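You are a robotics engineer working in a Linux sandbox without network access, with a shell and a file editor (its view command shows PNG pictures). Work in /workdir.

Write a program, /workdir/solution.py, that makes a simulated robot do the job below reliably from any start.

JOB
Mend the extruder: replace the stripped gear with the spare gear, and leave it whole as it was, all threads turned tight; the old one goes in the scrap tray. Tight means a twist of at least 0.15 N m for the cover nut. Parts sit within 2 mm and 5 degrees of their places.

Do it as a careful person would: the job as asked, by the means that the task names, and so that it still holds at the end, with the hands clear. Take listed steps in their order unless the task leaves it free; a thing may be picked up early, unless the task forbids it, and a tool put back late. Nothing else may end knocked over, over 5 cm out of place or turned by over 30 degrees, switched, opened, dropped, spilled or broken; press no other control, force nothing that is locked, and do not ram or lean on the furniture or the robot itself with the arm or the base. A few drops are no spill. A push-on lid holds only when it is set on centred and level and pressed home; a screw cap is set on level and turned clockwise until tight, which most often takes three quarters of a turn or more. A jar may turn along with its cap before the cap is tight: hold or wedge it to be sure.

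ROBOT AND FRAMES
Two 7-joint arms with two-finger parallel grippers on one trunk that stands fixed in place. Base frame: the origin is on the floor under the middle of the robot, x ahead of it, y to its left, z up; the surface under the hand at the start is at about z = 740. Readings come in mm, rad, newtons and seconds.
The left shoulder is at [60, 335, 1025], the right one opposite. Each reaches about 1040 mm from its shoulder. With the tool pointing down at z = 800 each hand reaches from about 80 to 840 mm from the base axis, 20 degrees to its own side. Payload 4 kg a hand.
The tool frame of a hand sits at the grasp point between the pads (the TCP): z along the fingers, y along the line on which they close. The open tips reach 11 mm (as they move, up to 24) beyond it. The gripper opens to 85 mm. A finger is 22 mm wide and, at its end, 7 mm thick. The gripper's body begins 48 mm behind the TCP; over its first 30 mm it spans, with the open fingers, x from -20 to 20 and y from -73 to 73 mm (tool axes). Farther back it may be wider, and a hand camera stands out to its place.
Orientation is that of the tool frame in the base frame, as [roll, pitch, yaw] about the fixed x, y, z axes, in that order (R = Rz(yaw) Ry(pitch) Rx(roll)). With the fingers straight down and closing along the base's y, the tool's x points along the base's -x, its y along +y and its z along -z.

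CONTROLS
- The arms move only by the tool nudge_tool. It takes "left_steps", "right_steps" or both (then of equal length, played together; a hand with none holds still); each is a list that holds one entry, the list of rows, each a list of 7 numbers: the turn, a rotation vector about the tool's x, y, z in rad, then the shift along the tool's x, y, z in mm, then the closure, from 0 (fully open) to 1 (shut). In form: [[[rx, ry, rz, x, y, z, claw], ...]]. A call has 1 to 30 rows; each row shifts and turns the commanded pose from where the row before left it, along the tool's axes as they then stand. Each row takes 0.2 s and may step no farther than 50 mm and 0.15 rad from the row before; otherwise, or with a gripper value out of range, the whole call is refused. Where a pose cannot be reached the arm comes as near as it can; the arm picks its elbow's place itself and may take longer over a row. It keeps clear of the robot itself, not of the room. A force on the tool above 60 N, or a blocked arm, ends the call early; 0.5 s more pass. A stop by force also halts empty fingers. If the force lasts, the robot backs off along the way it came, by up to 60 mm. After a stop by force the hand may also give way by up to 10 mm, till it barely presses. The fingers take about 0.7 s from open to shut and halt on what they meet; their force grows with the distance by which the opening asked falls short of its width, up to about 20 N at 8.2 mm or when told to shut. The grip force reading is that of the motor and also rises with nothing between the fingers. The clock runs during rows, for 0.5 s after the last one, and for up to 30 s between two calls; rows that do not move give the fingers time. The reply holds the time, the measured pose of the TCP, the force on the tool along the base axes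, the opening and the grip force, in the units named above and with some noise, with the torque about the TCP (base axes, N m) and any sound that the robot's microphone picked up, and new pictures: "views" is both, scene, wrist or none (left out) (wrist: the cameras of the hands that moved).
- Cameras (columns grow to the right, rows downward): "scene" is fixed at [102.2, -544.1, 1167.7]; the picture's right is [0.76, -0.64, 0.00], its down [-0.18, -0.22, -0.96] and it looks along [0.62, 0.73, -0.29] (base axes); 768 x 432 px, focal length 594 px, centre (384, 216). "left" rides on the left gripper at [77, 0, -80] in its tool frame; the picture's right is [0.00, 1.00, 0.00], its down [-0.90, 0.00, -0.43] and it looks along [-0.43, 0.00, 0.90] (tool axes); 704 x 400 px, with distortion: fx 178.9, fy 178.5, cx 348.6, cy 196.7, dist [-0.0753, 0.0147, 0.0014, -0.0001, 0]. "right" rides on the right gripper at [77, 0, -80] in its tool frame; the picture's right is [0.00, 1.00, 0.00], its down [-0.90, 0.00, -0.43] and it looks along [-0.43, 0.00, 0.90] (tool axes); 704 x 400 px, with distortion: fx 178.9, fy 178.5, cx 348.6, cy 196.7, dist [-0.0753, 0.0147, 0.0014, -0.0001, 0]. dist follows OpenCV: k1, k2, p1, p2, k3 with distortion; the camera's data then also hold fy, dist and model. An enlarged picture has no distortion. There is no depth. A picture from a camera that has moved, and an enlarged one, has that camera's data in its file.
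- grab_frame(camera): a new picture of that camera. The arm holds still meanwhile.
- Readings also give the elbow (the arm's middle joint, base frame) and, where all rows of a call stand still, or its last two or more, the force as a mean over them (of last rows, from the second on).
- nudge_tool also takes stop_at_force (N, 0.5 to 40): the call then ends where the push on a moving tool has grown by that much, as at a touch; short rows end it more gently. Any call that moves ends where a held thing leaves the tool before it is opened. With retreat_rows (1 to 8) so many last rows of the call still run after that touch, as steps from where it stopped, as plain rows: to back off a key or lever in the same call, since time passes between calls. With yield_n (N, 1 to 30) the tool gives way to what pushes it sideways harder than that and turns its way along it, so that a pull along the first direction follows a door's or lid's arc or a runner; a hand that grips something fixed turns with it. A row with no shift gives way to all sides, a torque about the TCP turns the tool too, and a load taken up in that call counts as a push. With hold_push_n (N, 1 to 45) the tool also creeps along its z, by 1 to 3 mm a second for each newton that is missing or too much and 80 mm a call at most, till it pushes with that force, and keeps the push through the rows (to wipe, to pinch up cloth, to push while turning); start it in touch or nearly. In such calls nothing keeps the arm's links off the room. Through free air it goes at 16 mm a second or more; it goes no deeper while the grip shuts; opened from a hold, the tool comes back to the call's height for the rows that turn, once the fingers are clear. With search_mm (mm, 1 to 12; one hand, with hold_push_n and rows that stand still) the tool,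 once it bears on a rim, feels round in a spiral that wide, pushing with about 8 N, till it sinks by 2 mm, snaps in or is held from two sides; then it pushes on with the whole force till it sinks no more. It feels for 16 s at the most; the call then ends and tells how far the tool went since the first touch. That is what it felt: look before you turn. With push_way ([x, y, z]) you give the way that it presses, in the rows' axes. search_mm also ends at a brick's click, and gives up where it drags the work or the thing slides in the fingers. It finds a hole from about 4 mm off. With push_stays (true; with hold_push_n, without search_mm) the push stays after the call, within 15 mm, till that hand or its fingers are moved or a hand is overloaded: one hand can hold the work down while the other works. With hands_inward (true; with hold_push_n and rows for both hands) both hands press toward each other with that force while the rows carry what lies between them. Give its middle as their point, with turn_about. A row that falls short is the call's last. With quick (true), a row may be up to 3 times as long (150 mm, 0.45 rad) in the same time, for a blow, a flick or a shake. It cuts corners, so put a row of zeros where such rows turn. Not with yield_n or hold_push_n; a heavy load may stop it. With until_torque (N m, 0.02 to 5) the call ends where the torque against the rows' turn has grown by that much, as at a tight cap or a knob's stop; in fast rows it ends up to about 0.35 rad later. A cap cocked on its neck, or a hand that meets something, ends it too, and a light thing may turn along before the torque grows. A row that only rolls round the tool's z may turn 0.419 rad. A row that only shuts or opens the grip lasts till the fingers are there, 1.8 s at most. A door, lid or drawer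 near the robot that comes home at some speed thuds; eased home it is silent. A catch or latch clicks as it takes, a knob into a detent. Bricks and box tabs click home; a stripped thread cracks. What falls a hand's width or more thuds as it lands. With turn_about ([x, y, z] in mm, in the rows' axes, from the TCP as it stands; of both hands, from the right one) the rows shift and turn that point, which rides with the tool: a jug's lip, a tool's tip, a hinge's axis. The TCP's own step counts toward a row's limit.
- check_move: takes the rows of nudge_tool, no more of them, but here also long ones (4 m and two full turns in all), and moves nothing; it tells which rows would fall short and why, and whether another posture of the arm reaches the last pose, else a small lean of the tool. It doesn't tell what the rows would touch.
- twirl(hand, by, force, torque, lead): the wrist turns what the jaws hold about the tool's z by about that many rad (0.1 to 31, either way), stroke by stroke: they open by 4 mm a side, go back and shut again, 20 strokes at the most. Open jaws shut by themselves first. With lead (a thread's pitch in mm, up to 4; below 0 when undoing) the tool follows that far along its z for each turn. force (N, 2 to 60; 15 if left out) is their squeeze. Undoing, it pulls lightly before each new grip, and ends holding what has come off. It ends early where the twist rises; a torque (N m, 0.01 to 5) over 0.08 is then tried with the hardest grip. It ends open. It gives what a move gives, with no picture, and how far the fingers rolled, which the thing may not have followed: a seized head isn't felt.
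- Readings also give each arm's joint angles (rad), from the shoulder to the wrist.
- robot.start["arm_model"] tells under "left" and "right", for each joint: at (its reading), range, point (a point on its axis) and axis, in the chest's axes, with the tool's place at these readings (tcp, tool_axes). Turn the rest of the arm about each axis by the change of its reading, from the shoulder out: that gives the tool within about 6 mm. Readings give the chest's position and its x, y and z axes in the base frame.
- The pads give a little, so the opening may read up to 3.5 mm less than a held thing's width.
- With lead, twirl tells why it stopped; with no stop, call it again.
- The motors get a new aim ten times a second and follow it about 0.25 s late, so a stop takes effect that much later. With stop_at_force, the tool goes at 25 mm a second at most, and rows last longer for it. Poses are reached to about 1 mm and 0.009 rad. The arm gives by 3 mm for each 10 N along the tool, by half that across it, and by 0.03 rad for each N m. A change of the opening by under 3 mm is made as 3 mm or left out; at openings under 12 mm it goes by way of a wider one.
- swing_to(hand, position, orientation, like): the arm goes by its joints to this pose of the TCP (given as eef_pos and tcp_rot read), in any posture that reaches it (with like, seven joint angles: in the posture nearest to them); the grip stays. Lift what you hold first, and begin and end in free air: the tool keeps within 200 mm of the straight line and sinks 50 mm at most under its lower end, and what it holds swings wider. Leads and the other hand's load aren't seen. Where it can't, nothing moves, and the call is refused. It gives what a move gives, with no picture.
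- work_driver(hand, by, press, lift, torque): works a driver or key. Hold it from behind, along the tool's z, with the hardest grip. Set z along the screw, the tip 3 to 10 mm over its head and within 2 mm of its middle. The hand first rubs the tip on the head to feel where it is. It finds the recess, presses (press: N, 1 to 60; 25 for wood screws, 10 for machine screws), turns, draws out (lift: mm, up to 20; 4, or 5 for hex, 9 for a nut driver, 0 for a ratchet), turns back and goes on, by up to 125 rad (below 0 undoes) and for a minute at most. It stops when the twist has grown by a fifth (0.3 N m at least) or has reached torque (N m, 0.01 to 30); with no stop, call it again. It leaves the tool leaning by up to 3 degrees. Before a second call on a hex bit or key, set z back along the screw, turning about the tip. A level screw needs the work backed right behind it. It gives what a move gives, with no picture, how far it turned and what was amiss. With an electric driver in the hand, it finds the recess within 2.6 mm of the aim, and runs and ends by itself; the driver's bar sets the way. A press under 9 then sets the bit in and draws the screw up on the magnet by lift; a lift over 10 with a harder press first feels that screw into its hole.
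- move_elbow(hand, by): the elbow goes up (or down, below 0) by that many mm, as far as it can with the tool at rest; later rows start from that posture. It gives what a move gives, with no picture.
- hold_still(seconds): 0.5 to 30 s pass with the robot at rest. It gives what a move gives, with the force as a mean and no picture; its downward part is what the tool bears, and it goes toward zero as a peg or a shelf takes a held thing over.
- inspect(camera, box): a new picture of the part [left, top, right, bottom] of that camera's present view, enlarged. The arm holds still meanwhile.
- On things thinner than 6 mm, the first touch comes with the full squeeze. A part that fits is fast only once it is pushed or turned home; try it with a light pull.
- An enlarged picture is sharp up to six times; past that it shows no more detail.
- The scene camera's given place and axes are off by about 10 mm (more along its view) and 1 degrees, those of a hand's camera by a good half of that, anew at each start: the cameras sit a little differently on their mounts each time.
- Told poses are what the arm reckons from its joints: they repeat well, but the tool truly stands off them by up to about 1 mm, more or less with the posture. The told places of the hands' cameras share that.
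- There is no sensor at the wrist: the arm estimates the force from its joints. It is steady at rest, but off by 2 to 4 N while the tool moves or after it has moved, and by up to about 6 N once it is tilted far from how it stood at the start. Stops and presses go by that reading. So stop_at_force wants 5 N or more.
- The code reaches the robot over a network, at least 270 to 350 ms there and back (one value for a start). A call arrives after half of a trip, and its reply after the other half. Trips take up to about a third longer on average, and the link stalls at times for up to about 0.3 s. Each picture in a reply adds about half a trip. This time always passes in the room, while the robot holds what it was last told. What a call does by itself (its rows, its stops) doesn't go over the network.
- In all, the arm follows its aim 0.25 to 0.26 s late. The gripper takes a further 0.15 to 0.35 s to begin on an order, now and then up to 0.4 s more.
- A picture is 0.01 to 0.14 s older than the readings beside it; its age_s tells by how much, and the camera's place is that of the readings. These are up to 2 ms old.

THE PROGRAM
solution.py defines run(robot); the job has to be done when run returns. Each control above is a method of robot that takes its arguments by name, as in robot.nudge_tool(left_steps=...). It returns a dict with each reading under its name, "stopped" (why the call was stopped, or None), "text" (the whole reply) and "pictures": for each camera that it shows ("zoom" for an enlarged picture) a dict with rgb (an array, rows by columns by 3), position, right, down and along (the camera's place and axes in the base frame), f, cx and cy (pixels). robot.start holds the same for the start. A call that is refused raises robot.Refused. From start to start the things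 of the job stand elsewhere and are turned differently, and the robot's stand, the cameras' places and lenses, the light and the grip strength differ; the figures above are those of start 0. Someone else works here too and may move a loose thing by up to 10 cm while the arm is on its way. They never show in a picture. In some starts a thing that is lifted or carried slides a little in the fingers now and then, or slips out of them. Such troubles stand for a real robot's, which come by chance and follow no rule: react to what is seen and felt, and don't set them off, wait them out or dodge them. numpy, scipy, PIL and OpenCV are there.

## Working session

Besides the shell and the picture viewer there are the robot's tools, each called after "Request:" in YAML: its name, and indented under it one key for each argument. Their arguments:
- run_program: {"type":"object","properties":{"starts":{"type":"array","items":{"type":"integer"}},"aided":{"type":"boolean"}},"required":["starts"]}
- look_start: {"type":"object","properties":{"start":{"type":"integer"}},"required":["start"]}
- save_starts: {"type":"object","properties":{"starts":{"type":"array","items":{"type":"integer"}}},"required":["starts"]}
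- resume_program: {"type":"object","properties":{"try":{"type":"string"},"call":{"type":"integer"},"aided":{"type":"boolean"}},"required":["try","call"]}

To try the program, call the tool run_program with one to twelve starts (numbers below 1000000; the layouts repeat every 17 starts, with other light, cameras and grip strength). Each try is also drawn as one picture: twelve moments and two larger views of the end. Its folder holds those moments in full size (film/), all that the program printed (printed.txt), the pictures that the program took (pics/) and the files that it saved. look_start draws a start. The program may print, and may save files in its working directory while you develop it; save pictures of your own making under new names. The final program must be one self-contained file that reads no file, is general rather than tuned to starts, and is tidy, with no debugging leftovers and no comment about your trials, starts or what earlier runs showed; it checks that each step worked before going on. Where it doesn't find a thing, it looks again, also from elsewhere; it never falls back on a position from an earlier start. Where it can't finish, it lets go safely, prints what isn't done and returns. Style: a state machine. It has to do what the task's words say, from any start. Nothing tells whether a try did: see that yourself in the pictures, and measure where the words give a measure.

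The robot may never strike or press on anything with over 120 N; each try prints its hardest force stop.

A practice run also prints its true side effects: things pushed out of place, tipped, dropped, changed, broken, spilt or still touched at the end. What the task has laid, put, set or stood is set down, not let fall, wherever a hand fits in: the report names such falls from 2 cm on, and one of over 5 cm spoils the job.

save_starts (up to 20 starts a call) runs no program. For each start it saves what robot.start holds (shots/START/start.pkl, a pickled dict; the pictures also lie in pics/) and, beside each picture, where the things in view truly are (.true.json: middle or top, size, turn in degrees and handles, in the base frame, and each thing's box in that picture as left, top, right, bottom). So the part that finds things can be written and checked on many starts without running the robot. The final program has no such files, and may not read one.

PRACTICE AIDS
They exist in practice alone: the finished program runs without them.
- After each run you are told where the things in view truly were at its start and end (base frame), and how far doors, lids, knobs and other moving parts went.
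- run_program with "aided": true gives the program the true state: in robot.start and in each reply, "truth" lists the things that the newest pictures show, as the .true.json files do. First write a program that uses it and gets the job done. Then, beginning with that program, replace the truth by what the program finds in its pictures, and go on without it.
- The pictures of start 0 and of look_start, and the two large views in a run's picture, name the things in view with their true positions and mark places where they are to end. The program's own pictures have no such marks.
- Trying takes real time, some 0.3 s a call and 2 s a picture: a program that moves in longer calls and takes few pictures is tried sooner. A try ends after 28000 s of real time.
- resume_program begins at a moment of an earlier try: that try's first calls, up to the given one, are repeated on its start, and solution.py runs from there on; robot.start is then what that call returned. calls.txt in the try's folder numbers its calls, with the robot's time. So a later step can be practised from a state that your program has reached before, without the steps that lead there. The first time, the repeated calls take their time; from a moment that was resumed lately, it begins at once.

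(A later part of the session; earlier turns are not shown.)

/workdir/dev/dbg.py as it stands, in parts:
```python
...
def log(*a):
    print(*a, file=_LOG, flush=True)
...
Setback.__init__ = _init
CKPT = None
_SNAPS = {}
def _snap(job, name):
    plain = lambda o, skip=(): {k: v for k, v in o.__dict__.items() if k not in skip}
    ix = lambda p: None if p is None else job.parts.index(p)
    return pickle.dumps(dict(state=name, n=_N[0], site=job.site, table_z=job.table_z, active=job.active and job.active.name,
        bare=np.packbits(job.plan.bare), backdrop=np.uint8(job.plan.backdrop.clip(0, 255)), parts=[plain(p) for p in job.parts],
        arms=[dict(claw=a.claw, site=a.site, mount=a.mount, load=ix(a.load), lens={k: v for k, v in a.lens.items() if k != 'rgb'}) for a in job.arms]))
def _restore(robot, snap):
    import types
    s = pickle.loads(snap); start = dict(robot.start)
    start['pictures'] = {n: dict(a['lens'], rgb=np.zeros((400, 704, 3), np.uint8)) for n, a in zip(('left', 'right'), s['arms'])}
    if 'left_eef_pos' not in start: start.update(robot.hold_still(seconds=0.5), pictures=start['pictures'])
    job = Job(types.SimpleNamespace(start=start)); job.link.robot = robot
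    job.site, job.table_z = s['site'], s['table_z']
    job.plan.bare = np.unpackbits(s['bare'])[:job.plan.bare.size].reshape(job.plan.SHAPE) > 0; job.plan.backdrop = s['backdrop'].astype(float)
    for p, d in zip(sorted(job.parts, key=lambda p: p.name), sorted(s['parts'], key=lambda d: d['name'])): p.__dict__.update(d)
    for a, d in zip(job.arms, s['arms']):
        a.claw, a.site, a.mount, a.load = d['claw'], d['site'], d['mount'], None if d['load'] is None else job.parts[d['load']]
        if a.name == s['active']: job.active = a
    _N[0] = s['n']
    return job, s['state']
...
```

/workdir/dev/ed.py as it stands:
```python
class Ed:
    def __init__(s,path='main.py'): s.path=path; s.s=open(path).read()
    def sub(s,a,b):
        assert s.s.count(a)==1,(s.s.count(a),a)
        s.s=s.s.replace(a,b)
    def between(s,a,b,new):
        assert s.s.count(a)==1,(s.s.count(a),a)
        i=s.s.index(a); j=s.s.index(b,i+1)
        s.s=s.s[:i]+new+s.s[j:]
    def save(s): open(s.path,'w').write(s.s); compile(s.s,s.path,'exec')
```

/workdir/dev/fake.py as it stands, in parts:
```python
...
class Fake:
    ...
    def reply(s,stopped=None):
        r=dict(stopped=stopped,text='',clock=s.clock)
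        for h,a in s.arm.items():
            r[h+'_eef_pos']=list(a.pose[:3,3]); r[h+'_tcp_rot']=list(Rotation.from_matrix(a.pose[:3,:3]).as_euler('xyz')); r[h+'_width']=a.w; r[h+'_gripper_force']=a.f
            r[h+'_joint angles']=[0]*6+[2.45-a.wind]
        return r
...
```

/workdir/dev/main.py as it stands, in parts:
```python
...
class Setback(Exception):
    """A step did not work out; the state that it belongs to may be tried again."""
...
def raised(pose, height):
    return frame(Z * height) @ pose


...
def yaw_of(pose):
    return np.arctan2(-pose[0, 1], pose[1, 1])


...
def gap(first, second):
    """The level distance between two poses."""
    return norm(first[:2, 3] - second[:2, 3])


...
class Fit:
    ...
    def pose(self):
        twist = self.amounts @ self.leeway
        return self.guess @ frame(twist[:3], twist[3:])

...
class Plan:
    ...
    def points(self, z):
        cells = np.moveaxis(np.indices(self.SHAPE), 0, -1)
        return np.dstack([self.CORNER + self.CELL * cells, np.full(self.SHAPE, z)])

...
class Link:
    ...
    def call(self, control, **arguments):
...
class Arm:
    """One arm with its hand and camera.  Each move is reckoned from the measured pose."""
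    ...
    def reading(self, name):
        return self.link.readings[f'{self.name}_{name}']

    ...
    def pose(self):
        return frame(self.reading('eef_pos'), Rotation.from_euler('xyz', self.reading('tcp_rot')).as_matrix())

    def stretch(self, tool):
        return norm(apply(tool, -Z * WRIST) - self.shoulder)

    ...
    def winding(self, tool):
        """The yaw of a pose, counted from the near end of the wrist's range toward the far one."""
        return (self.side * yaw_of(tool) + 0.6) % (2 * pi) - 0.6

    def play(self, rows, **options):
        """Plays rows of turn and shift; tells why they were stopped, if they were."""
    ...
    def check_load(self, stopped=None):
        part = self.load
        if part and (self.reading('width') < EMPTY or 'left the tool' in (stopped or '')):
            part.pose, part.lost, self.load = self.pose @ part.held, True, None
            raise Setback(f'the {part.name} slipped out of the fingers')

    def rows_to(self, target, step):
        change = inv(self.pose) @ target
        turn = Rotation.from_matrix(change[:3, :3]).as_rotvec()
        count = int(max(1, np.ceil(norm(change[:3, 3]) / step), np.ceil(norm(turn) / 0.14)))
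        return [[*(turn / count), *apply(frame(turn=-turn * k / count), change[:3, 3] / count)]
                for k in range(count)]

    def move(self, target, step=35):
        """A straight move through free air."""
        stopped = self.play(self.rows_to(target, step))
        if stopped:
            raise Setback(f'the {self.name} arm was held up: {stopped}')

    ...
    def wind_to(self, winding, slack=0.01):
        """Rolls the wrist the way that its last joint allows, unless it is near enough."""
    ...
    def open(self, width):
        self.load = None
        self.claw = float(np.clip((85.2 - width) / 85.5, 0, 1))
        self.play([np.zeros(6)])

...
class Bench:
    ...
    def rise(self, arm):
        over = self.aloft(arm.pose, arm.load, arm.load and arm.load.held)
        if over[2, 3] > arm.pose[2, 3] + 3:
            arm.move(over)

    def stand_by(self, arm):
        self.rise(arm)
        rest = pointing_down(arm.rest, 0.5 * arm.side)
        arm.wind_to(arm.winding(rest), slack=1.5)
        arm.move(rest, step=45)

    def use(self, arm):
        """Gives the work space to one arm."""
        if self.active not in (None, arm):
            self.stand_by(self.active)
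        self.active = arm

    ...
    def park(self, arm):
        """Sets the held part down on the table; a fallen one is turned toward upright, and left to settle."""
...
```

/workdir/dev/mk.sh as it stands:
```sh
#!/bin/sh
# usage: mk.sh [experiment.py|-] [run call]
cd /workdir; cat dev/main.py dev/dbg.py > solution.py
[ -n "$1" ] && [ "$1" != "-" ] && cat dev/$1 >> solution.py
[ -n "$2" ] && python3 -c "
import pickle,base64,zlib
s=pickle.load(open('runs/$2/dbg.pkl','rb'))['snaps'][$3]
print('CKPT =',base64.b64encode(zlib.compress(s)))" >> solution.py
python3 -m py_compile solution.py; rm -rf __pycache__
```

```bash
cd /workdir/dev; python3 - <<'EOF'
from ed import Ed
e=Ed()
e.sub("""TILTS = (-0.55, 0.85)     # how far the hand can tilt near the table
""","""TILTS = (-0.55, 0.85)     # how far the hand can tilt near the table
POSTURE = (-0.2, 0.1, -0.3, 1.84, 0.03, 1.2, 2.52)    # the joints at rest, all far from their ends
""")
e.sub("""        self.load = None        # the part in the fingers
""","""        self.load = None        # the part in the fingers
        self.cramped = False    # it has fallen short of a pose since it last rested
""")
e.sub('''    def move(self, target, step=35):
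        """A straight move through free air."""
        stopped = self.play(self.rows_to(target, step))
        if stopped:
            raise Setback(f'the {self.name} arm was held up: {stopped}')
''','''    def move(self, target, step=35, slack=np.inf):
        """A straight move through free air that has to end within a slack of its target."""
        stopped = self.play(self.rows_to(target, step))
        if stopped:
            raise Setback(f'the {self.name} arm was held up: {stopped}')
        miss = norm((self.pose - target)[:3, 3])
        self.cramped |= miss > 4
        if miss > slack:
            raise Setback(f'the {self.name} arm falls short')

    def unwind(self, rest):
        """Swings the joints to their usual posture at the pose of rest, if they stand otherwise."""
        self.cramped = False
        if abs(np.subtract(self.reading('joint angles'), POSTURE)).max() > 0.5:
            with suppress(Setback):
                self.link.call('swing_to', hand=self.name, position=rest[:3, 3].tolist(), like=list(POSTURE),
                               orientation=Rotation.from_matrix(rest[:3, :3]).as_euler('xyz').tolist())
            self.check_load()
''')
e.sub("""        arm.move(rest, step=45)
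""","""        arm.move(rest, step=45)
        arm.unwind(rest)
""")
e.sub("""        self.use(arm)
        self.rise(arm)
        arm.wind_to(arm.winding(target), slack=1.5)
""","""        self.use(arm)
        if arm.cramped:
            self.stand_by(arm)
        self.rise(arm)
        arm.wind_to(arm.winding(target), slack=1.5)
""")
e.sub("""        for height in (free + 4, free + 1.5):
            arm.move(raised(tool, height), step=8)
        if gap(arm.pose, tool) > 4:
            raise Setback(f'the {arm.name} arm falls short')
""","""        arm.move(raised(tool, free + 4), step=8)
        arm.move(raised(tool, free + 1.5), step=8, slack=4)
""")
e.sub("""        arm.move(raised(goal @ inv(part.held), height))
        return goal
""","""        arm.move(raised(goal @ inv(part.held), height), slack=10)
        return goal
""")
e.sub("""        if arm.pose[2, 3] > tool[2, 3] + 9:
            raise Setback(f'something is in the way of the {part.name}')
""","""        if arm.pose[2, 3] > tool[2, 3] + 9:
            self.plan.bare &= self.plan.distances(goal) > part.radius
            raise Setback(f'something is in the way of the {part.name}')
""")
e.sub("""    def depth(self, mask):
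""","""    def distances(self, pose):
        return norm((self.points(0) - pose[:3, 3])[..., :2], axis=2)

    def depth(self, mask):
""")
e.sub("""        beyond = norm((self.points(0) - part.pose[:3, 3])[..., :2], axis=2) - part.footprint[:, 1].max()
""","""        beyond = self.distances(part.pose) - part.footprint[:, 1].max()
""")
e.sub("""                room = np.minimum(room, norm((points - other.pose[:3, 3])[..., :2], axis=2) - other.radius)
""","""                room = np.minimum(room, self.plan.distances(other.pose) - other.radius)
""")
e.sub("""        for arm in self.arms:
            with suppress(Setback):
                if arm.load:
                    self.park(arm)
""","""        for arm in self.arms:
            for _ in range(3):
                with suppress(Setback):
                    if arm.load:
                        self.park(arm)
""")
e.save()
EOF
grep -n "arm.move(\|self.move(" main.py; sed -n 30,50p fake.py; sed -n 104,150p fake.py
```

```text
782:                self.move(pointing_down(self.rest, yaw_of(self.pose)))
876:            arm.move(over)
882:        arm.move(rest, step=45)
899:        arm.move(over)
901:            arm.move(target)
1220:                arm.move(raised(tool, 36))
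1251:        arm.move(raised(tool, free + 4), step=8)
1252:        arm.move(raised(tool, free + 1.5), step=8, slack=4)
1294:        arm.move(raised(goal @ inv(part.held), height), slack=10)
1309:        arm.move(raised(arm.pose, 30), step=10)
1507:                arm.move(raised(goal @ inv(self.old.held), 14), step=20)
1562:            arm.move(pointing_down(nut.pose[:3, 3] + Z * (nut.grip_z + PAD_DEPTH), yaw_of(arm.pose)), step=8)
        f=sys._getframe(1); st=[]
        while f:
            if f.f_code.co_filename.endswith('main.py') and f.f_code.co_name not in ('call','play','run','<genexpr>'): st.append(f.f_code.co_name)
            f=f.f_back
        t=' '.join(map(str,a))+' @'+'>'.join(st[::-1])
        if not s.notes or s.notes[-1][1].split('@')[1]!=t.split('@')[1] or s.notes[-1][1][:8]!=t[:8] or t[0]=='>' and s.notes[-1][1]!=t: s.notes.append((s.n,t))
    def reply(s,stopped=None):
        r=dict(stopped=stopped,text='',clock=s.clock)
        for h,a in s.arm.items():
            r[h+'_eef_pos']=list(a.pose[:3,3]); r[h+'_tcp_rot']=list(Rotation.from_matrix(a.pose[:3,:3]).as_euler('xyz')); r[h+'_width']=a.w; r[h+'_gripper_force']=a.f
            r[h+'_joint angles']=[0]*6+[2.45-a.wind]
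        return r
    def homes(s,t):
        if t.part.home is None: return []
        return [s.site@frame((x,0,99.5+THREAD)) for x in STUDS] if isinstance(t.part,Nut) else [s.site@t.part.home]
    def floor(s,t,pose):
        """how far the thing is over what bears it"""
        for h in s.homes(t):
            if gap(h,pose)<1.5 and pose[2,2]>.995: return pose[2,3]-h[2,3]
        if gap(pose,s.tray.pose)<30: return t.part.bottom(pose)-744
        return t.part.bottom(pose)-740
    def nudge_tool(s,left_steps=None,right_steps=None,stop_at_force=None,**k):
        s.n+=1; a=s.arm['left' if left_steps else 'right']; rows=(left_steps or right_steps)[0]; s.clock+=1
        for row in rows:
            row=np.array(row); s.clock+=.2
            if norm(row[3:6])>50 or norm(row[:3])>(.419 if norm(row[:2])+norm(row[3:6])<1e-9 else .15): raise Refused('row')
            w=85.2-85.5*row[6]
            if a.hold is not None and w>a.w+.5:
                t=a.hold; a.hold=None; a.f=0
                if not t.turns: s.settle(t)
            if a.hold is None:
                t,tw=s.between(a) if w<a.w else (None,0)
                if t and w<tw:
                    l=inv(a.pose)@t.pose@frame(turn=X*1e-3+Y*1e-3); sq=Rotation.align_vectors([l[:3,2]*[1,0,1]],[l[:3,2]])[0].as_matrix()
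                    a.hold,a.w,a.f=t,tw,20; a.rel=frame(l[:3,3]*[1,0,1],sq@l[:3,:3]) if not t.turns else l
                else: a.w=max(w,0)
            new=a.pose@frame(row[3:6],row[:3]); stop=None
            if a.hold is not None and a.hold.turns:
                t=a.hold; d=np.clip(t.turns+row[2],0,38.2)-t.turns; t.turns+=d; t.pose=raised(t.pose@spin(-d),-d*PITCH/2/pi*(t.turns<37.7))
                if norm(row[3:6])>1: s.note('PULL on threaded nut'); return s.reply('force')
            elif a.hold is not None:
                f=s.floor(a.hold,new@a.rel)
                if f<-1e-6 and new[2,3]<a.pose[2,3]:
                    new=raised(new,-f); stop='touch'
                    if not stop_at_force and f<-.5: s.note('RAM',a.hold.part.name,'%.1f'%f)
                a.hold.pose=new@a.rel
            elif stop_at_force and apply(new,hand_cloud(round(a.w)))[:,2].min()<740: new=raised(new,740-apply(new,hand_cloud(round(a.w)))[:,2].min()); stop='touch'
            a.wind+=a.side*wrapped(yaw_of(new)-yaw_of(a.pose)); a.pose=new; s.check(a)
            if stop: return s.reply(stop)
            if a.hold is not None and not a.hold.turns and s.slips and s.floor(a.hold,a.hold.pose)>5 and s.rnd.random()<.012:
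                s.slips-=1; s.drop(a); return s.reply('the held thing has left the tool')
        return s.reply()
    def twirl(s,hand,by,lead,force,torque=None):
        s.n+=1; a=s.arm[hand]; t,_=s.between(a); s.clock+=65; d=np.clip(by,-12.5,16); stop=None
        if t is None or t.turns is None: s.note('TWIRL on nothing'); return dict(s.reply(),**{'fingers rolled':d})
        new=np.clip(t.turns+d,0,38.2 if by<0 else 37.9); 
        if new==0: stop='it has come off its thread and is still held'
        if new==37.9 and by>0: stop='the twist at the wrist rose'
        d=new-t.turns; t.turns=new; dz=-d*PITCH/2/pi; t.pose=raised(t.pose@spin(-d),dz); a.pose=raised(a.pose,dz); a.w=32.6; a.f=0
        if new==0: a.hold,a.w,a.f=t,22,20; a.pose=raised(a.pose,5); t.pose=raised(t.pose,5); a.rel=inv(a.pose)@t.pose
        return dict(s.reply(stop),**{'fingers rolled':d})
    def hold_still(s,seconds): s.n+=1; s.clock+=1; return s.reply()
    IMG=np.zeros((400,704,3),np.float32)
    def inspect(s,camera,box):
        s.n+=1; s.clock+=1; L=START['pictures'][camera]; k=704/(box[2]-box[0])
        if not(0<=box[0]<box[2]<=704 and 0<=box[1]<box[3]<=400): raise Refused('box %s'%box)
        return dict(stopped=None,pictures=dict(zoom=dict(rgb=s.IMG,f=L['f']*k*.96,cx=(L['cx']-box[0])*k,cy=(L['cy']-box[1])*k)))
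W=None
```

```bash
cd /workdir/dev; python3 - <<'EOF'
from ed import Ed
e=Ed('fake.py')
e.sub("[0]*6+[2.45-a.wind]","[*POSTURE[:6],2.45-a.wind]")
e.sub("    def hold_still(s,seconds)","""    def swing_to(s,hand,position,orientation,like):
        s.n+=1; a=s.arm[hand]; a.wind=a.side*yaw_of(a.pose); return s.reply()
    def hold_still(s,seconds)""")
e.save()
e=Ed('dbg.py')
e.sub("a.claw, a.site, a.mount, a.load = d['claw']","a.cramped = d.get('cramped', False)\n        a.claw, a.site, a.mount, a.load = d['claw']")
e.sub("dict(claw=a.claw,","dict(claw=a.claw, cramped=a.cramped,")
e.sub("CKPT = None\n","""_move0 = Arm.move
def _move(self, target, *a, **k):
    try:
        _move0(self, target, *a, **k)
    finally:
        miss = (self.pose - target)[:3, 3]
        if norm(miss) > 2.5: log('   MISS', miss.round(1), 'stretch %.0f' % self.stretch(target))
Arm.move = _move
CKPT = None
""")
e.save()
EOF
time python fake.py 0 q 2>&1 | tail; ./mk.sh
```

```text
real	0m12.313s
user	0m11.890s
sys	0m0.542s
```

Request:
run_program:
  starts: [53,58]
  aided: true

```text
start 53: the program ran to its end; ended at 1258 s after 349 calls; force stops 0; side effects: none; picture: runs/044_start53/film.png
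truly, at the start (base frame, mm): spare gear middle [706.0, -243.0, 759.0], turned 172.0 degrees; extruder cover middle [631.0, -126.0, 825.0], turned -90.0 degrees; cover nut middle [631.0, -81.0, 837.0], turned -90.0 degrees; cover nut middle [631.0, -171.0, 837.0], turned -90.0 degrees; stripped gear middle [631.0, -136.0, 808.0], turned -84.0 degrees; scrap tray top [631.0, 89.0, 744.0], turned 90.0 degrees; scrap tray middle [631.0, 89.0, 749.0], turned -90.0 degrees; yellow fuse middle [605.0, -424.0, 756.0], turned -90.0 degrees; red fuse middle [605.0, -469.0, 756.0], turned -90.0 degrees; blue motor driver middle [657.0, -424.0, 759.0], turned -90.0 degrees; wireless module middle [605.0, -514.0, 754.0], turned -90.0 degrees; gold motor driver middle [657.0, -469.0, 759.0], turned -90.0 degrees; blue motor driver middle [657.0, -514.0, 759.0], turned -90.0 degrees
truly, at the end (base frame, mm): spare gear middle [631.0, -136.0, 808.0], turned 156.0 degrees; extruder cover middle [631.0, -126.0, 825.0], turned -90.0 degrees; cover nut middle [631.0, -81.0, 837.0], turned -121.0 degrees; cover nut middle [631.0, -171.0, 837.0], turned -124.0 degrees; stripped gear middle [631.0, 89.0, 763.0], turned -60.0 degrees; scrap tray top [631.0, 89.0, 744.0], turned 90.0 degrees; yellow fuse middle [605.0, -424.0, 756.0], turned -90.0 degrees; red fuse middle [605.0, -469.0, 756.0], turned -90.0 degrees; blue motor driver middle [657.0, -424.0, 759.0], turned -90.0 degrees; wireless module middle [605.0, -514.0, 754.0], turned -90.0 degrees; gold motor driver middle [657.0, -469.0, 759.0], turned -90.0 degrees; scrap tray middle [631.0, 89.0, 749.0], turned -90.0 degrees; blue motor driver middle [657.0, -514.0, 759.0], turned -90.0 degrees
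The extruder is mended.
clock 1258.3 calls 349 pics 69 cpu 26

start 58: the program ran to its end; ended at 1302 s after 381 calls; force stops 0; side effects: none; picture: runs/044_start58/film.png
truly, at the start (base frame, mm): spare gear middle [399.0, 96.0, 759.0], turned -85.0 degrees; extruder cover middle [581.0, 73.0, 825.0], turned -90.0 degrees; cover nut middle [581.0, 118.0, 837.0], turned -90.0 degrees; cover nut middle [581.0, 28.0, 837.0], turned -90.0 degrees; stripped gear middle [581.0, 63.0, 808.0], turned -84.0 degrees; scrap tray top [581.0, 289.0, 744.0], turned 90.0 degrees; scrap tray middle [581.0, 289.0, 749.0], turned -90.0 degrees; yellow fuse middle [555.0, -224.0, 756.0], turned -90.0 degrees; red fuse middle [555.0, -269.0, 756.0], turned -90.0 degrees; blue motor driver middle [607.0, -224.0, 759.0], turned -90.0 degrees; gold motor driver middle [607.0, -269.0, 759.0], turned -90.0 degrees; wireless module middle [555.0, -314.0, 754.0], turned -90.0 degrees; blue motor driver middle [607.0, -314.0, 759.0], turned -90.0 degrees
truly, at the end (base frame, mm): spare gear middle [581.0, 63.0, 808.0], turned -60.0 degrees; extruder cover middle [581.0, 73.0, 825.0], turned -90.0 degrees; cover nut middle [581.0, 119.0, 837.0], turned 36.0 degrees; cover nut middle [581.0, 29.0, 837.0], turned -140.0 degrees; stripped gear middle [580.0, 289.0, 763.0], turned -108.0 degrees; scrap tray top [581.0, 289.0, 744.0], turned 90.0 degrees; red fuse middle [555.0, -269.0, 756.0], turned -90.0 degrees; wireless module middle [555.0, -314.0, 754.0], turned -90.0 degrees; yellow fuse middle [555.0, -224.0, 756.0], turned -90.0 degrees; scrap tray middle [581.0, 289.0, 749.0], turned -90.0 degrees; blue motor driver middle [607.0, -314.0,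 759.0], turned -90.0 degrees; gold motor driver middle [607.0, -269.0, 759.0], turned -90.0 degrees; blue motor driver middle [607.0, -359.0, 759.0], turned -90.0 degrees; blue motor driver middle [607.0, -224.0, 759.0], turned -90.0 degrees
The extruder is mended.
clock 1301.7 calls 381 pics 76 cpu 28
```

```bash
cd /workdir/dev; for s in 53 58; do echo == $s; head -8 ../runs/044_start$s/log.txt | sed -E 's/ F \[.*J\[/ J[/' | cut -c1-260; grep -B1 "MISS\|SHORT\|!!!" ../runs/044_start$s/log.txt | cut -c1-200;  grep -c unwind ../runs/044_start$s/log.txt; done
cat > jr.py <<'EOF'
import re,sys,numpy as np
for f in sys.argv[1:]:
    J=np.array([[float(x) for x in m.split()] for m in re.findall(r' J\[([^\]]*)\]',open(f).read())][6:])
    print(f.split('/')[-2], 'min',J.min(0),'max',J.max(0))
EOF
python jr.py ../runs/044*/log.txt
```

```text
== 53
=== STATE survey after call 0
1 t2 l survey>stand_by>move  [389.3, 300.1, 1020.4] y0.50 J[-0.26 0.10 -0.38 1.85 0.04 1.19 2.51]   
2 t4 r survey>stand_by>move  [389.2, -300.2, 1020.1] y-0.50 J[2.04 -0.55 1.43 1.88 0.56 1.38 1.89]   
3 t10 r survey>stand_by>unwind {'position': [390.0, -300.0, 1020.0], 'like': [-0.2, 0.1, -0.3, 1.84, 0.03, 1.2, 2.52], 'orientation': [3.141592653589793, 0.0, 2.641592653589793]} [389.6, -300.1, 1020.2] y-0.50 J[-0.18 0.10 -0.29 1.84 0.03 1.20 2.52]   
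4 t13 l survey>travel>move  [430.2, 129.9, 1020.0] y0.20 J[0.06 0.56 -0.52 1.32 0.04 1.58 2.39]   
5 t15 l survey>calibrate>open  [430.2, 129.9, 1020.0] y0.20 J[0.06 0.56 -0.52 1.32 0.04 1.58 2.39]   
      TRUTH spare gear [706.0, -243.0, 759.0] yaw 172.0 tilt 0
      TRUTH extruder cover [631.0, -126.0, 825.0] yaw -90.0 tilt 0
162 t660 r scrap_gear>set_down>release>move  [628.0, 90.1, 814.3] y-0.33 F [2.0, -0.4, -0.3] Tz 0.05 w 28.5 0.1 J[0.55 1.19 -0.47 0.65 0.54 1.32 1.95]   
   MISS [-0.4  0.2 -3.2] stretch 699
2
== 58
=== STATE survey after call 0
1 t2 l survey>stand_by>move  [389.7, 300.0, 1019.4] y0.50 J[2.06 -0.56 1.43 1.88 0.57 1.39 1.87]   
2 t8 l survey>stand_by>unwind {'position': [390.0, 300.0, 1020.0], 'like': [-0.2, 0.1, -0.3, 1.84, 0.03, 1.2, 2.52], 'orientation': [-3.141592653589793, 0.0, -2.641592653589793]} [389.9, 300.0, 1019.6] y0.50 J[-0.17 0.10 -0.29 1.85 0.04 1.20 2.51]   
3 t10 r survey>stand_by>move  [389.5, -299.8, 1020.1] y-0.50 J[-0.12 0.10 -0.22 1.85 0.02 1.20 2.53]   
4 t12 l survey>travel>move  [430.0, 129.7, 1021.2] y0.20 J[0.10 0.55 -0.43 1.32 -0.01 1.59 2.43]   
5 t13 l survey>calibrate>open  [430.1, 130.0, 1021.0] y0.20 J[0.10 0.55 -0.43 1.32 -0.01 1.59 2.43]   
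      TRUTH spare gear [399.0, 96.0, 759.0] yaw -85.0 tilt 0
      TRUTH extruder cover [581.0, 73.0, 825.0] yaw -90.0 tilt 0
329 t1055 l screw_on>put_home>insert>release>move  [579.8, 118.6, 887.5] y0.52 F [2.3, -0.9, -1.5] Tz -0.04 w 38.4 0.1 J[0.21 0.76 -0.34 1.30 0.26 1.13 2.05]   
   MISS [-0.6 -0.4 -2.6] stretch 589
4
044_start53 min [-0.99  0.11 -1.62  0.52 -0.57  0.6  -2.87] max [0.66 1.26 0.7  1.84 1.19 1.59 2.83]
044_start58 min [-1.    0.1  -1.91  0.55 -0.9   0.59 -2.95] max [0.92 1.18 1.12 1.95 1.06 1.65 2.83]
```

View /workdir/runs/044_start53/film.png

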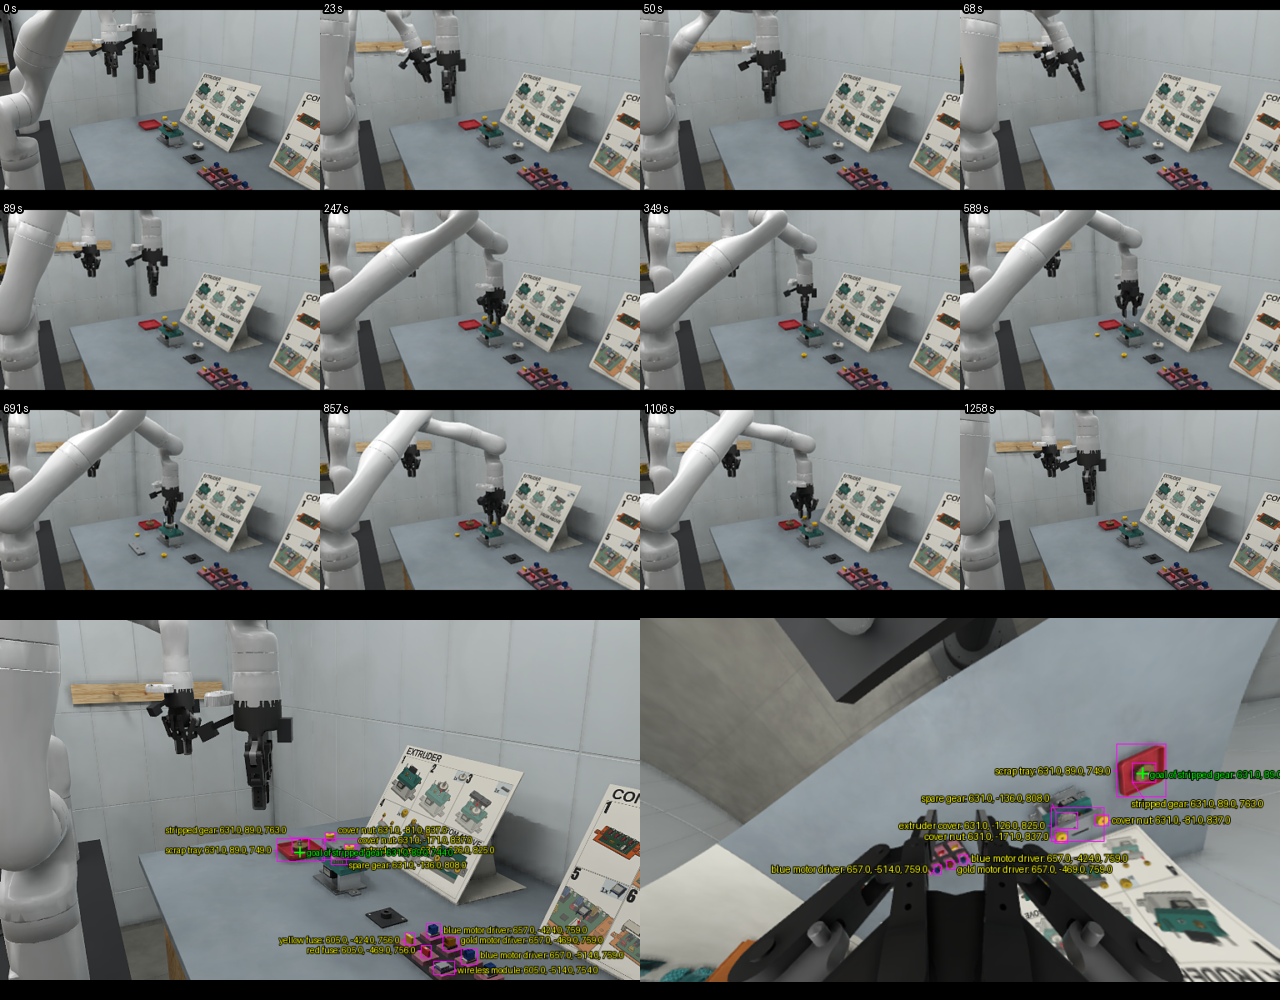

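```bash
cd /workdir/dev; cp main.py main_v8.py; for s in 54 55; do echo == $s; grep -B22 -A22 "does not stand" ../runs/038_start$s/log.txt | cut -c1-170; done
```

```text
== 54
138 t611 l scrap_gear>reach_for>travel>wind_to>roll  [388.8, 298.7, 1020.8] y2.41 F [0.0, -0.7, 1.1] Tz -0.01 w 28.4 0.0  
139 t615 l scrap_gear>reach_for>travel>move  [678.9, -81.9, 883.1] y2.41 F [0.1, -0.2, -0.7] Tz 0.04 w 28.4 0.0  
   141 FIT measure stripped gear q0.75 [680.9 -86.9 808.8] y84.1 l0.0 moved [-0.2 -0.7  0.1] 
142 t618 l scrap_gear>reach_for>move  [677.5, -83.6, 869.8] y2.41 F [1.7, -1.8, -1.6] Tz 0.27 w 28.4 0.0  
   144 FIT measure stripped gear q0.71 [680.8 -86.9 808.8] y84.1 l0.0 moved [-0.1 -0.  -0.1] 
145 t621 l scrap_gear>reach_for>lower>move  [677.3, -84.2, 858.8] y2.41 F [1.3, -0.3, 0.4] Tz 0.19 w 28.4 0.1  
146 t622 l scrap_gear>reach_for>lower>move  [677.4, -84.0, 856.4] y2.40 F [0.8, 0.6, 1.0] Tz 0.27 w 28.4 0.1  
147 t625 l scrap_gear>reach_for>lower>feel {'stop_at_force': 6} [678.2, -84.2, 837.0] y2.41 F [0.6, 0.5, 0.7] Tz 0.16 w 28.4 0.1  
148 t626 l scrap_gear>reach_for>lower>feel {'stop_at_force': 6} [677.5, -84.0, 833.3] y2.41 F [-0.4, 0.6, 0.9] Tz 0.16 w 28.4 0.1  
149 t628 l scrap_gear>grasp>shut  [677.3, -84.2, 834.0] y2.41 F [-0.5, -0.3, 2.9] Tz 0.15 w 13.9 29.3  
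152 t632 l scrap_gear>lift>feel {'stop_at_force': 14} [677.4, -84.3, 859.6] y2.41 F [0.0, -0.5, -2.6] Tz -0.1 w 13.9 28.3  
153 t634 l scrap_gear>lift>rise>move  [677.3, -83.4, 903.3] y2.41 F [1.9, -1.4, -1.3] Tz 0.18 w 13.9 29.0  
154 t636 l scrap_gear>hover>carry>travel>move  [683.0, 141.6, 904.4] y1.16 F [1.7, -0.2, -0.7] Tz 0.01 w 13.9 28.6  
   156 FIT steady stripped gear q0.55 [681.8 138.4 879. ] y12.4 l0.4 moved [ 0.2  0.4 -0.9] 
   156 FIT slid stripped gear q0.56 [681.8 138.4 879. ] y12.4 l0.3 moved [ 0.2  0.4 -1. ] 
157 t641 l scrap_gear>hover>carry>move  [682.5, 142.9, 831.4] y1.16 F [1.2, 1.0, 0.1] Tz 0.04 w 13.9 28.5  
   159 FIT measure scrap tray q1.00 [681.6 138.6 759.6] y0.1 l0.0 moved [ 0.4 -0.2  0.5] 
160 t644 l scrap_gear>move  [682.8, 142.4, 803.1] y1.15 F [0.3, -0.9, -1.8] Tz -0.05 w 13.9 29.1  
161 t646 l scrap_gear>set_down>feel {'stop_at_force': 6} [684.2, 141.6, 789.0] y1.16 F [-1.1, -0.3, 2.5] Tz 0.21 w 13.9 29.0  
162 t647 l scrap_gear>set_down>release>open  [684.0, 141.6, 786.4] y1.16 F [-1.4, -1.7, 0.5] Tz 0.13 w 28.7 0.1  
163 t649 l scrap_gear>set_down>release>move  [683.4, 142.0, 817.1] y1.16 F [-0.3, 0.3, -1.7] Tz 0.02 w 28.7 0.1  
   165 FIT measure stripped gear q0.28 [686.6 143.9 766.6] y10.5 l0.0 moved [5.1 5.3 2. ] 
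!!! SETBACK the stripped gear does not stand where it was set down
166 t652 l let_go>rise>move  [683.3, 142.4, 884.5] y1.16 F [1.7, -2.0, 0.5] Tz 0.17 w 28.7 0.0  
=== RECOVER after call 166
167 t654 l recover>find_again>search>travel>move  [706.8, 139.5, 940.7] y0.30 F [0.1, 0.1, -1.8] Tz 0.09 w 28.7 0.0  
   169 SPOTS stripped gear [[684, 140]]
   171 FIT anyhow stripped gear q0.78 [685.7 142.  763.6] y71.0 l25.3 moved [  0.6  -0.4 -10.2] 
172 t661 l recover>find_again>search>spot_anyhow>examine>close_views>travel>move  [684.9, 138.8, 885.9] y0.30 F [0.8, -0.8, 0.2] Tz 0.03 w 28.7 0.2  
173 t662 l recover>find_again>search>spot_anyhow>examine>close_views>travel>move  [683.8, 140.8, 838.0] y0.29 F [0.8, 0.2, -0.7] Tz -0.08 w 28.7 0.0  
176 t665 l recover>find_again>search>spot_anyhow>examine>close_views>travel>rise>move  [683.9, 140.5, 885.3] y0.29 F [2.5, 0.2, -1.3] Tz -0.02 w 28.7 0.0  
177 t668 l recover>find_again>search>spot_anyhow>examine>close_views>travel>wind_to>roll  [683.7, 140.8, 884.8] y1.90 F [0.2, 1.0, -0.8] Tz 0.08 w 28.7 0.0  
178 t669 l recover>find_again>search>spot_anyhow>examine>close_views>travel>move  [685.0, 139.8, 884.8] y1.90 F [0.2, 1.0, -0.2] Tz 0.05 w 28.7 0.1  
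179 t670 l recover>find_again>search>spot_anyhow>examine>close_views>travel>move  [684.0, 139.5, 838.6] y1.90 F [1.2, -0.5, 1.7] Tz 0.1 w 28.7 0.0  
   175 FIT anyhow stripped gear q0.65 [686.3 142.1 762.8] y38.1 l25.1 moved [ 2.2 -0.6 -7. ] 
   181 FIT anyhow stripped gear q0.67 [685.1 142.3 762.4] y81.9 l25.0 moved [-2.   1.8 -8.1] 
   EXAMINE stripped gear True [685.1 142.3 762.4] y81.9 l25.0 up 0.91
=== STATE scrap_gear after call 181
=== STATE fit_gear after call 181
182 t678 l fit_gear>put_home>take>reach_for>use>stand_by>rise>move  [684.1, 140.2, 885.3] y1.90 F [2.4, -2.1, -1.6] Tz -0.01 w 28.7 0.0  
183 t681 l fit_gear>put_home>take>reach_for>use>stand_by>move  [389.9, 300.8, 1019.4] y0.50 F [2.9, -0.9, -1.1] Tz 0.0 w 28.7 0.1  
184 t683 r fit_gear>put_home>take>reach_for>open  [389.8, -300.1, 1019.0] y-0.50 F [-2.0, 0.0, 2.4] Tz 0.04 w 28.4 0.0  
185 t686 r fit_gear>put_home>take>reach_for>travel>move  [664.4, 32.7, 883.5] y-0.64 F [-1.8, 3.1, 0.8] Tz 0.05 w 28.4 0.0  
   187 FIT measure spare gear q0.91 [665.7  32.2 760.2] y-0.9 l0.0 moved [-0.3  0.7 -0. ] 
188 t690 r fit_gear>put_home>take>reach_for>move  [664.7, 32.7, 820.5] y-0.64 F [-2.0, -0.6, 1.3] Tz -0.14 w 28.4 0.0  
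== 55
140 t609 l scrap_gear>reach_for>open  [390.4, 299.9, 1020.4] y0.50 F [-0.9, -1.3, -0.3] Tz -0.03 w 27.7 0.1  
141 t613 l scrap_gear>reach_for>travel>move  [676.5, -38.4, 884.0] y0.73 F [0.4, -2.6, -0.3] Tz 0.07 w 27.7 0.0  
   143 FIT measure stripped gear q0.69 [680.9 -36.3 808.1] y84.0 l0.0 moved [ 1.  -0.3  0.4] 
144 t616 l scrap_gear>reach_for>move  [678.6, -39.0, 868.6] y0.74 F [-0.5, -2.0, 1.3] Tz 0.01 w 27.7 0.0  
   146 FIT measure stripped gear q0.66 [681.1 -36.6 808.1] y83.9 l0.0 moved [ 0.2 -0.3  0.1] 
147 t619 l scrap_gear>reach_for>lower>move  [677.6, -39.4, 858.4] y0.73 F [-1.0, -1.4, -0.2] Tz 0.05 w 27.7 0.1  
148 t620 l scrap_gear>reach_for>lower>move  [677.5, -39.2, 856.4] y0.73 F [0.0, -0.6, -0.4] Tz 0.18 w 27.7 0.1  
149 t622 l scrap_gear>reach_for>lower>feel {'stop_at_force': 6} [678.4, -39.8, 835.8] y0.73 F [0.3, -2.0, 0.3] Tz 0.17 w 27.7 0.1  
150 t623 l scrap_gear>reach_for>lower>feel {'stop_at_force': 6} [677.3, -39.5, 832.9] y0.73 F [-2.2, -2.0, 1.3] Tz 0.17 w 27.7 0.3  
151 t625 l scrap_gear>grasp>shut  [677.9, -39.4, 833.4] y0.73 F [-2.0, -1.7, 3.4] Tz 0.18 w 13.7 21.8  
154 t630 l scrap_gear>lift>feel {'stop_at_force': 14} [677.8, -39.4, 857.7] y0.73 F [0.1, -3.0, -0.6] Tz 0.07 w 13.7 21.7  
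155 t631 l scrap_gear>lift>rise>move  [677.0, -39.6, 903.7] y0.73 F [-1.3, -0.5, -1.6] Tz -0.12 w 13.7 21.7  
156 t633 l scrap_gear>hover>carry>travel>move  [721.2, 101.3, 903.8] y0.56 F [-1.2, -3.2, -0.9] Tz -0.01 w 13.7 21.8  
   158 FIT steady stripped gear q0.47 [726.2 104.6 877.6] y75.1 l0.5 moved [ 0.5  0.5 -1.2] 
   158 FIT slid stripped gear q0.47 [726.2 104.6 877.5] y75.1 l0.6 moved [ 0.5  0.5 -1.2] 
159 t637 l scrap_gear>hover>carry>move  [721.2, 100.7, 832.8] y0.54 F [-0.9, -1.0, -0.5] Tz -0.12 w 13.7 22.0  
   161 FIT measure scrap tray q0.99 [724.9 103.2 758.9] y26.2 l0.0 moved [-0.  -0.4  0. ] 
162 t640 l scrap_gear>move  [720.5, 101.2, 803.3] y0.54 F [-0.4, -1.7, -0.4] Tz 0.03 w 13.7 22.4  
163 t642 l scrap_gear>set_down>feel {'stop_at_force': 6} [720.6, 99.3, 788.3] y0.55 F [-1.4, -2.2, 3.3] Tz 0.26 w 13.7 21.4  
164 t644 l scrap_gear>set_down>release>open  [720.6, 99.6, 786.0] y0.55 F [-0.1, -1.1, -1.1] Tz 0.0 w 28.0 0.1  
165 t645 l scrap_gear>set_down>release>move  [720.6, 99.5, 816.8] y0.55 F [-1.3, -2.3, -0.3] Tz 0.03 w 28.0 0.1  
   167 FIT measure stripped gear q0.30 [720.   98.  759.4] y76.3 l0.0 moved [-4.9 -5.2 -4.4] 
!!! SETBACK the stripped gear does not stand where it was set down
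168 t648 l let_go>rise>move  [719.3, 99.2, 883.3] y0.55 F [-1.6, -1.5, -0.9] Tz 0.1 w 28.0 0.1  
=== RECOVER after call 168
169 t650 l recover>find_again>search>travel>move  [736.7, 110.5, 939.5] y0.31 F [-0.4, -1.1, -0.6] Tz -0.08 w 27.7 0.0  
   171 SPOTS stripped gear [[722, 100]]
   173 FIT anyhow stripped gear q0.79 [720.5  98.3 764.3] y-69.1 l23.2 moved [-4.5  1.5  7.1] 
174 t657 l recover>find_again>search>spot_anyhow>examine>close_views>travel>move  [717.6, 100.8, 884.5] y0.30 F [-0.5, -0.8, 0.5] Tz -0.12 w 28.0 0.1  
175 t658 l recover>find_again>search>spot_anyhow>examine>close_views>travel>move  [717.2, 100.9, 838.6] y0.30 F [-1.0, 0.0, 1.1] Tz 0.06 w 27.7 0.1  
178 t661 l recover>find_again>search>spot_anyhow>examine>close_views>travel>rise>move  [716.8, 100.5, 883.9] y0.30 F [-1.6, -0.5, -1.2] Tz -0.1 w 28.0 0.1  
179 t663 l recover>find_again>search>spot_anyhow>examine>close_views>travel>wind_to>roll  [717.0, 100.4, 883.1] y1.90 F [-0.6, -0.4, 1.4] Tz 0.19 w 27.7 0.0  
180 t664 l recover>find_again>search>spot_anyhow>examine>close_views>travel>move  [718.1, 101.4, 884.2] y1.90 F [-1.3, -1.1, 0.6] Tz 0.04 w 28.0 0.1  
181 t666 l recover>find_again>search>spot_anyhow>examine>close_views>travel>move  [718.0, 101.5, 839.9] y1.90 F [-1.6, -0.1, -0.3] Tz -0.06 w 27.7 0.1  
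   177 FIT anyhow stripped gear q0.79 [720.4  98.  763.8] y5.7 l23.3 moved [-8.3 -1.8 12.2] 
   183 FIT anyhow stripped gear q0.41 [724.2 101.6 752.4] y-62.7 l16.3 moved [ 1.8 -0.5  1.5] 
   EXAMINE stripped gear True [720.4  98.3 763.7] y5.7 l23.2 up 0.92
=== STATE scrap_gear after call 183
=== STATE fit_gear after call 183
184 t673 l fit_gear>put_home>take>reach_for>use>stand_by>rise>move  [717.8, 101.2, 883.5] y1.90 F [-2.2, -1.2, -1.4] Tz 0.03 w 28.0 0.1  
185 t676 l fit_gear>put_home>take>reach_for>use>stand_by>move  [389.7, 299.8, 1021.0] y0.50 F [-0.9, -2.8, 1.4] Tz -0.16 w 28.0 0.1  
186 t678 r fit_gear>put_home>take>reach_for>open  [390.0, -298.8, 1020.3] y-0.50 F [0.5, -0.3, -0.3] Tz -0.05 w 28.3 0.0  
187 t681 r fit_gear>put_home>take>reach_for>travel>move  [787.8, -190.8, 885.3] y-0.12 F [0.8, -0.3, 0.1] Tz -0.06 w 28.3 0.0  
   189 FIT measure spare gear q0.91 [ 788.6 -191.   759.2] y-7.1 l0.0 moved [-1.2  0.6 -0.3] 
190 t684 r fit_gear>put_home>take>reach_for>move  [786.4, -191.2, 819.2] y-0.12 F [-0.7, 1.7, 0.0] Tz 0.01 w 28.3 0.0  
```

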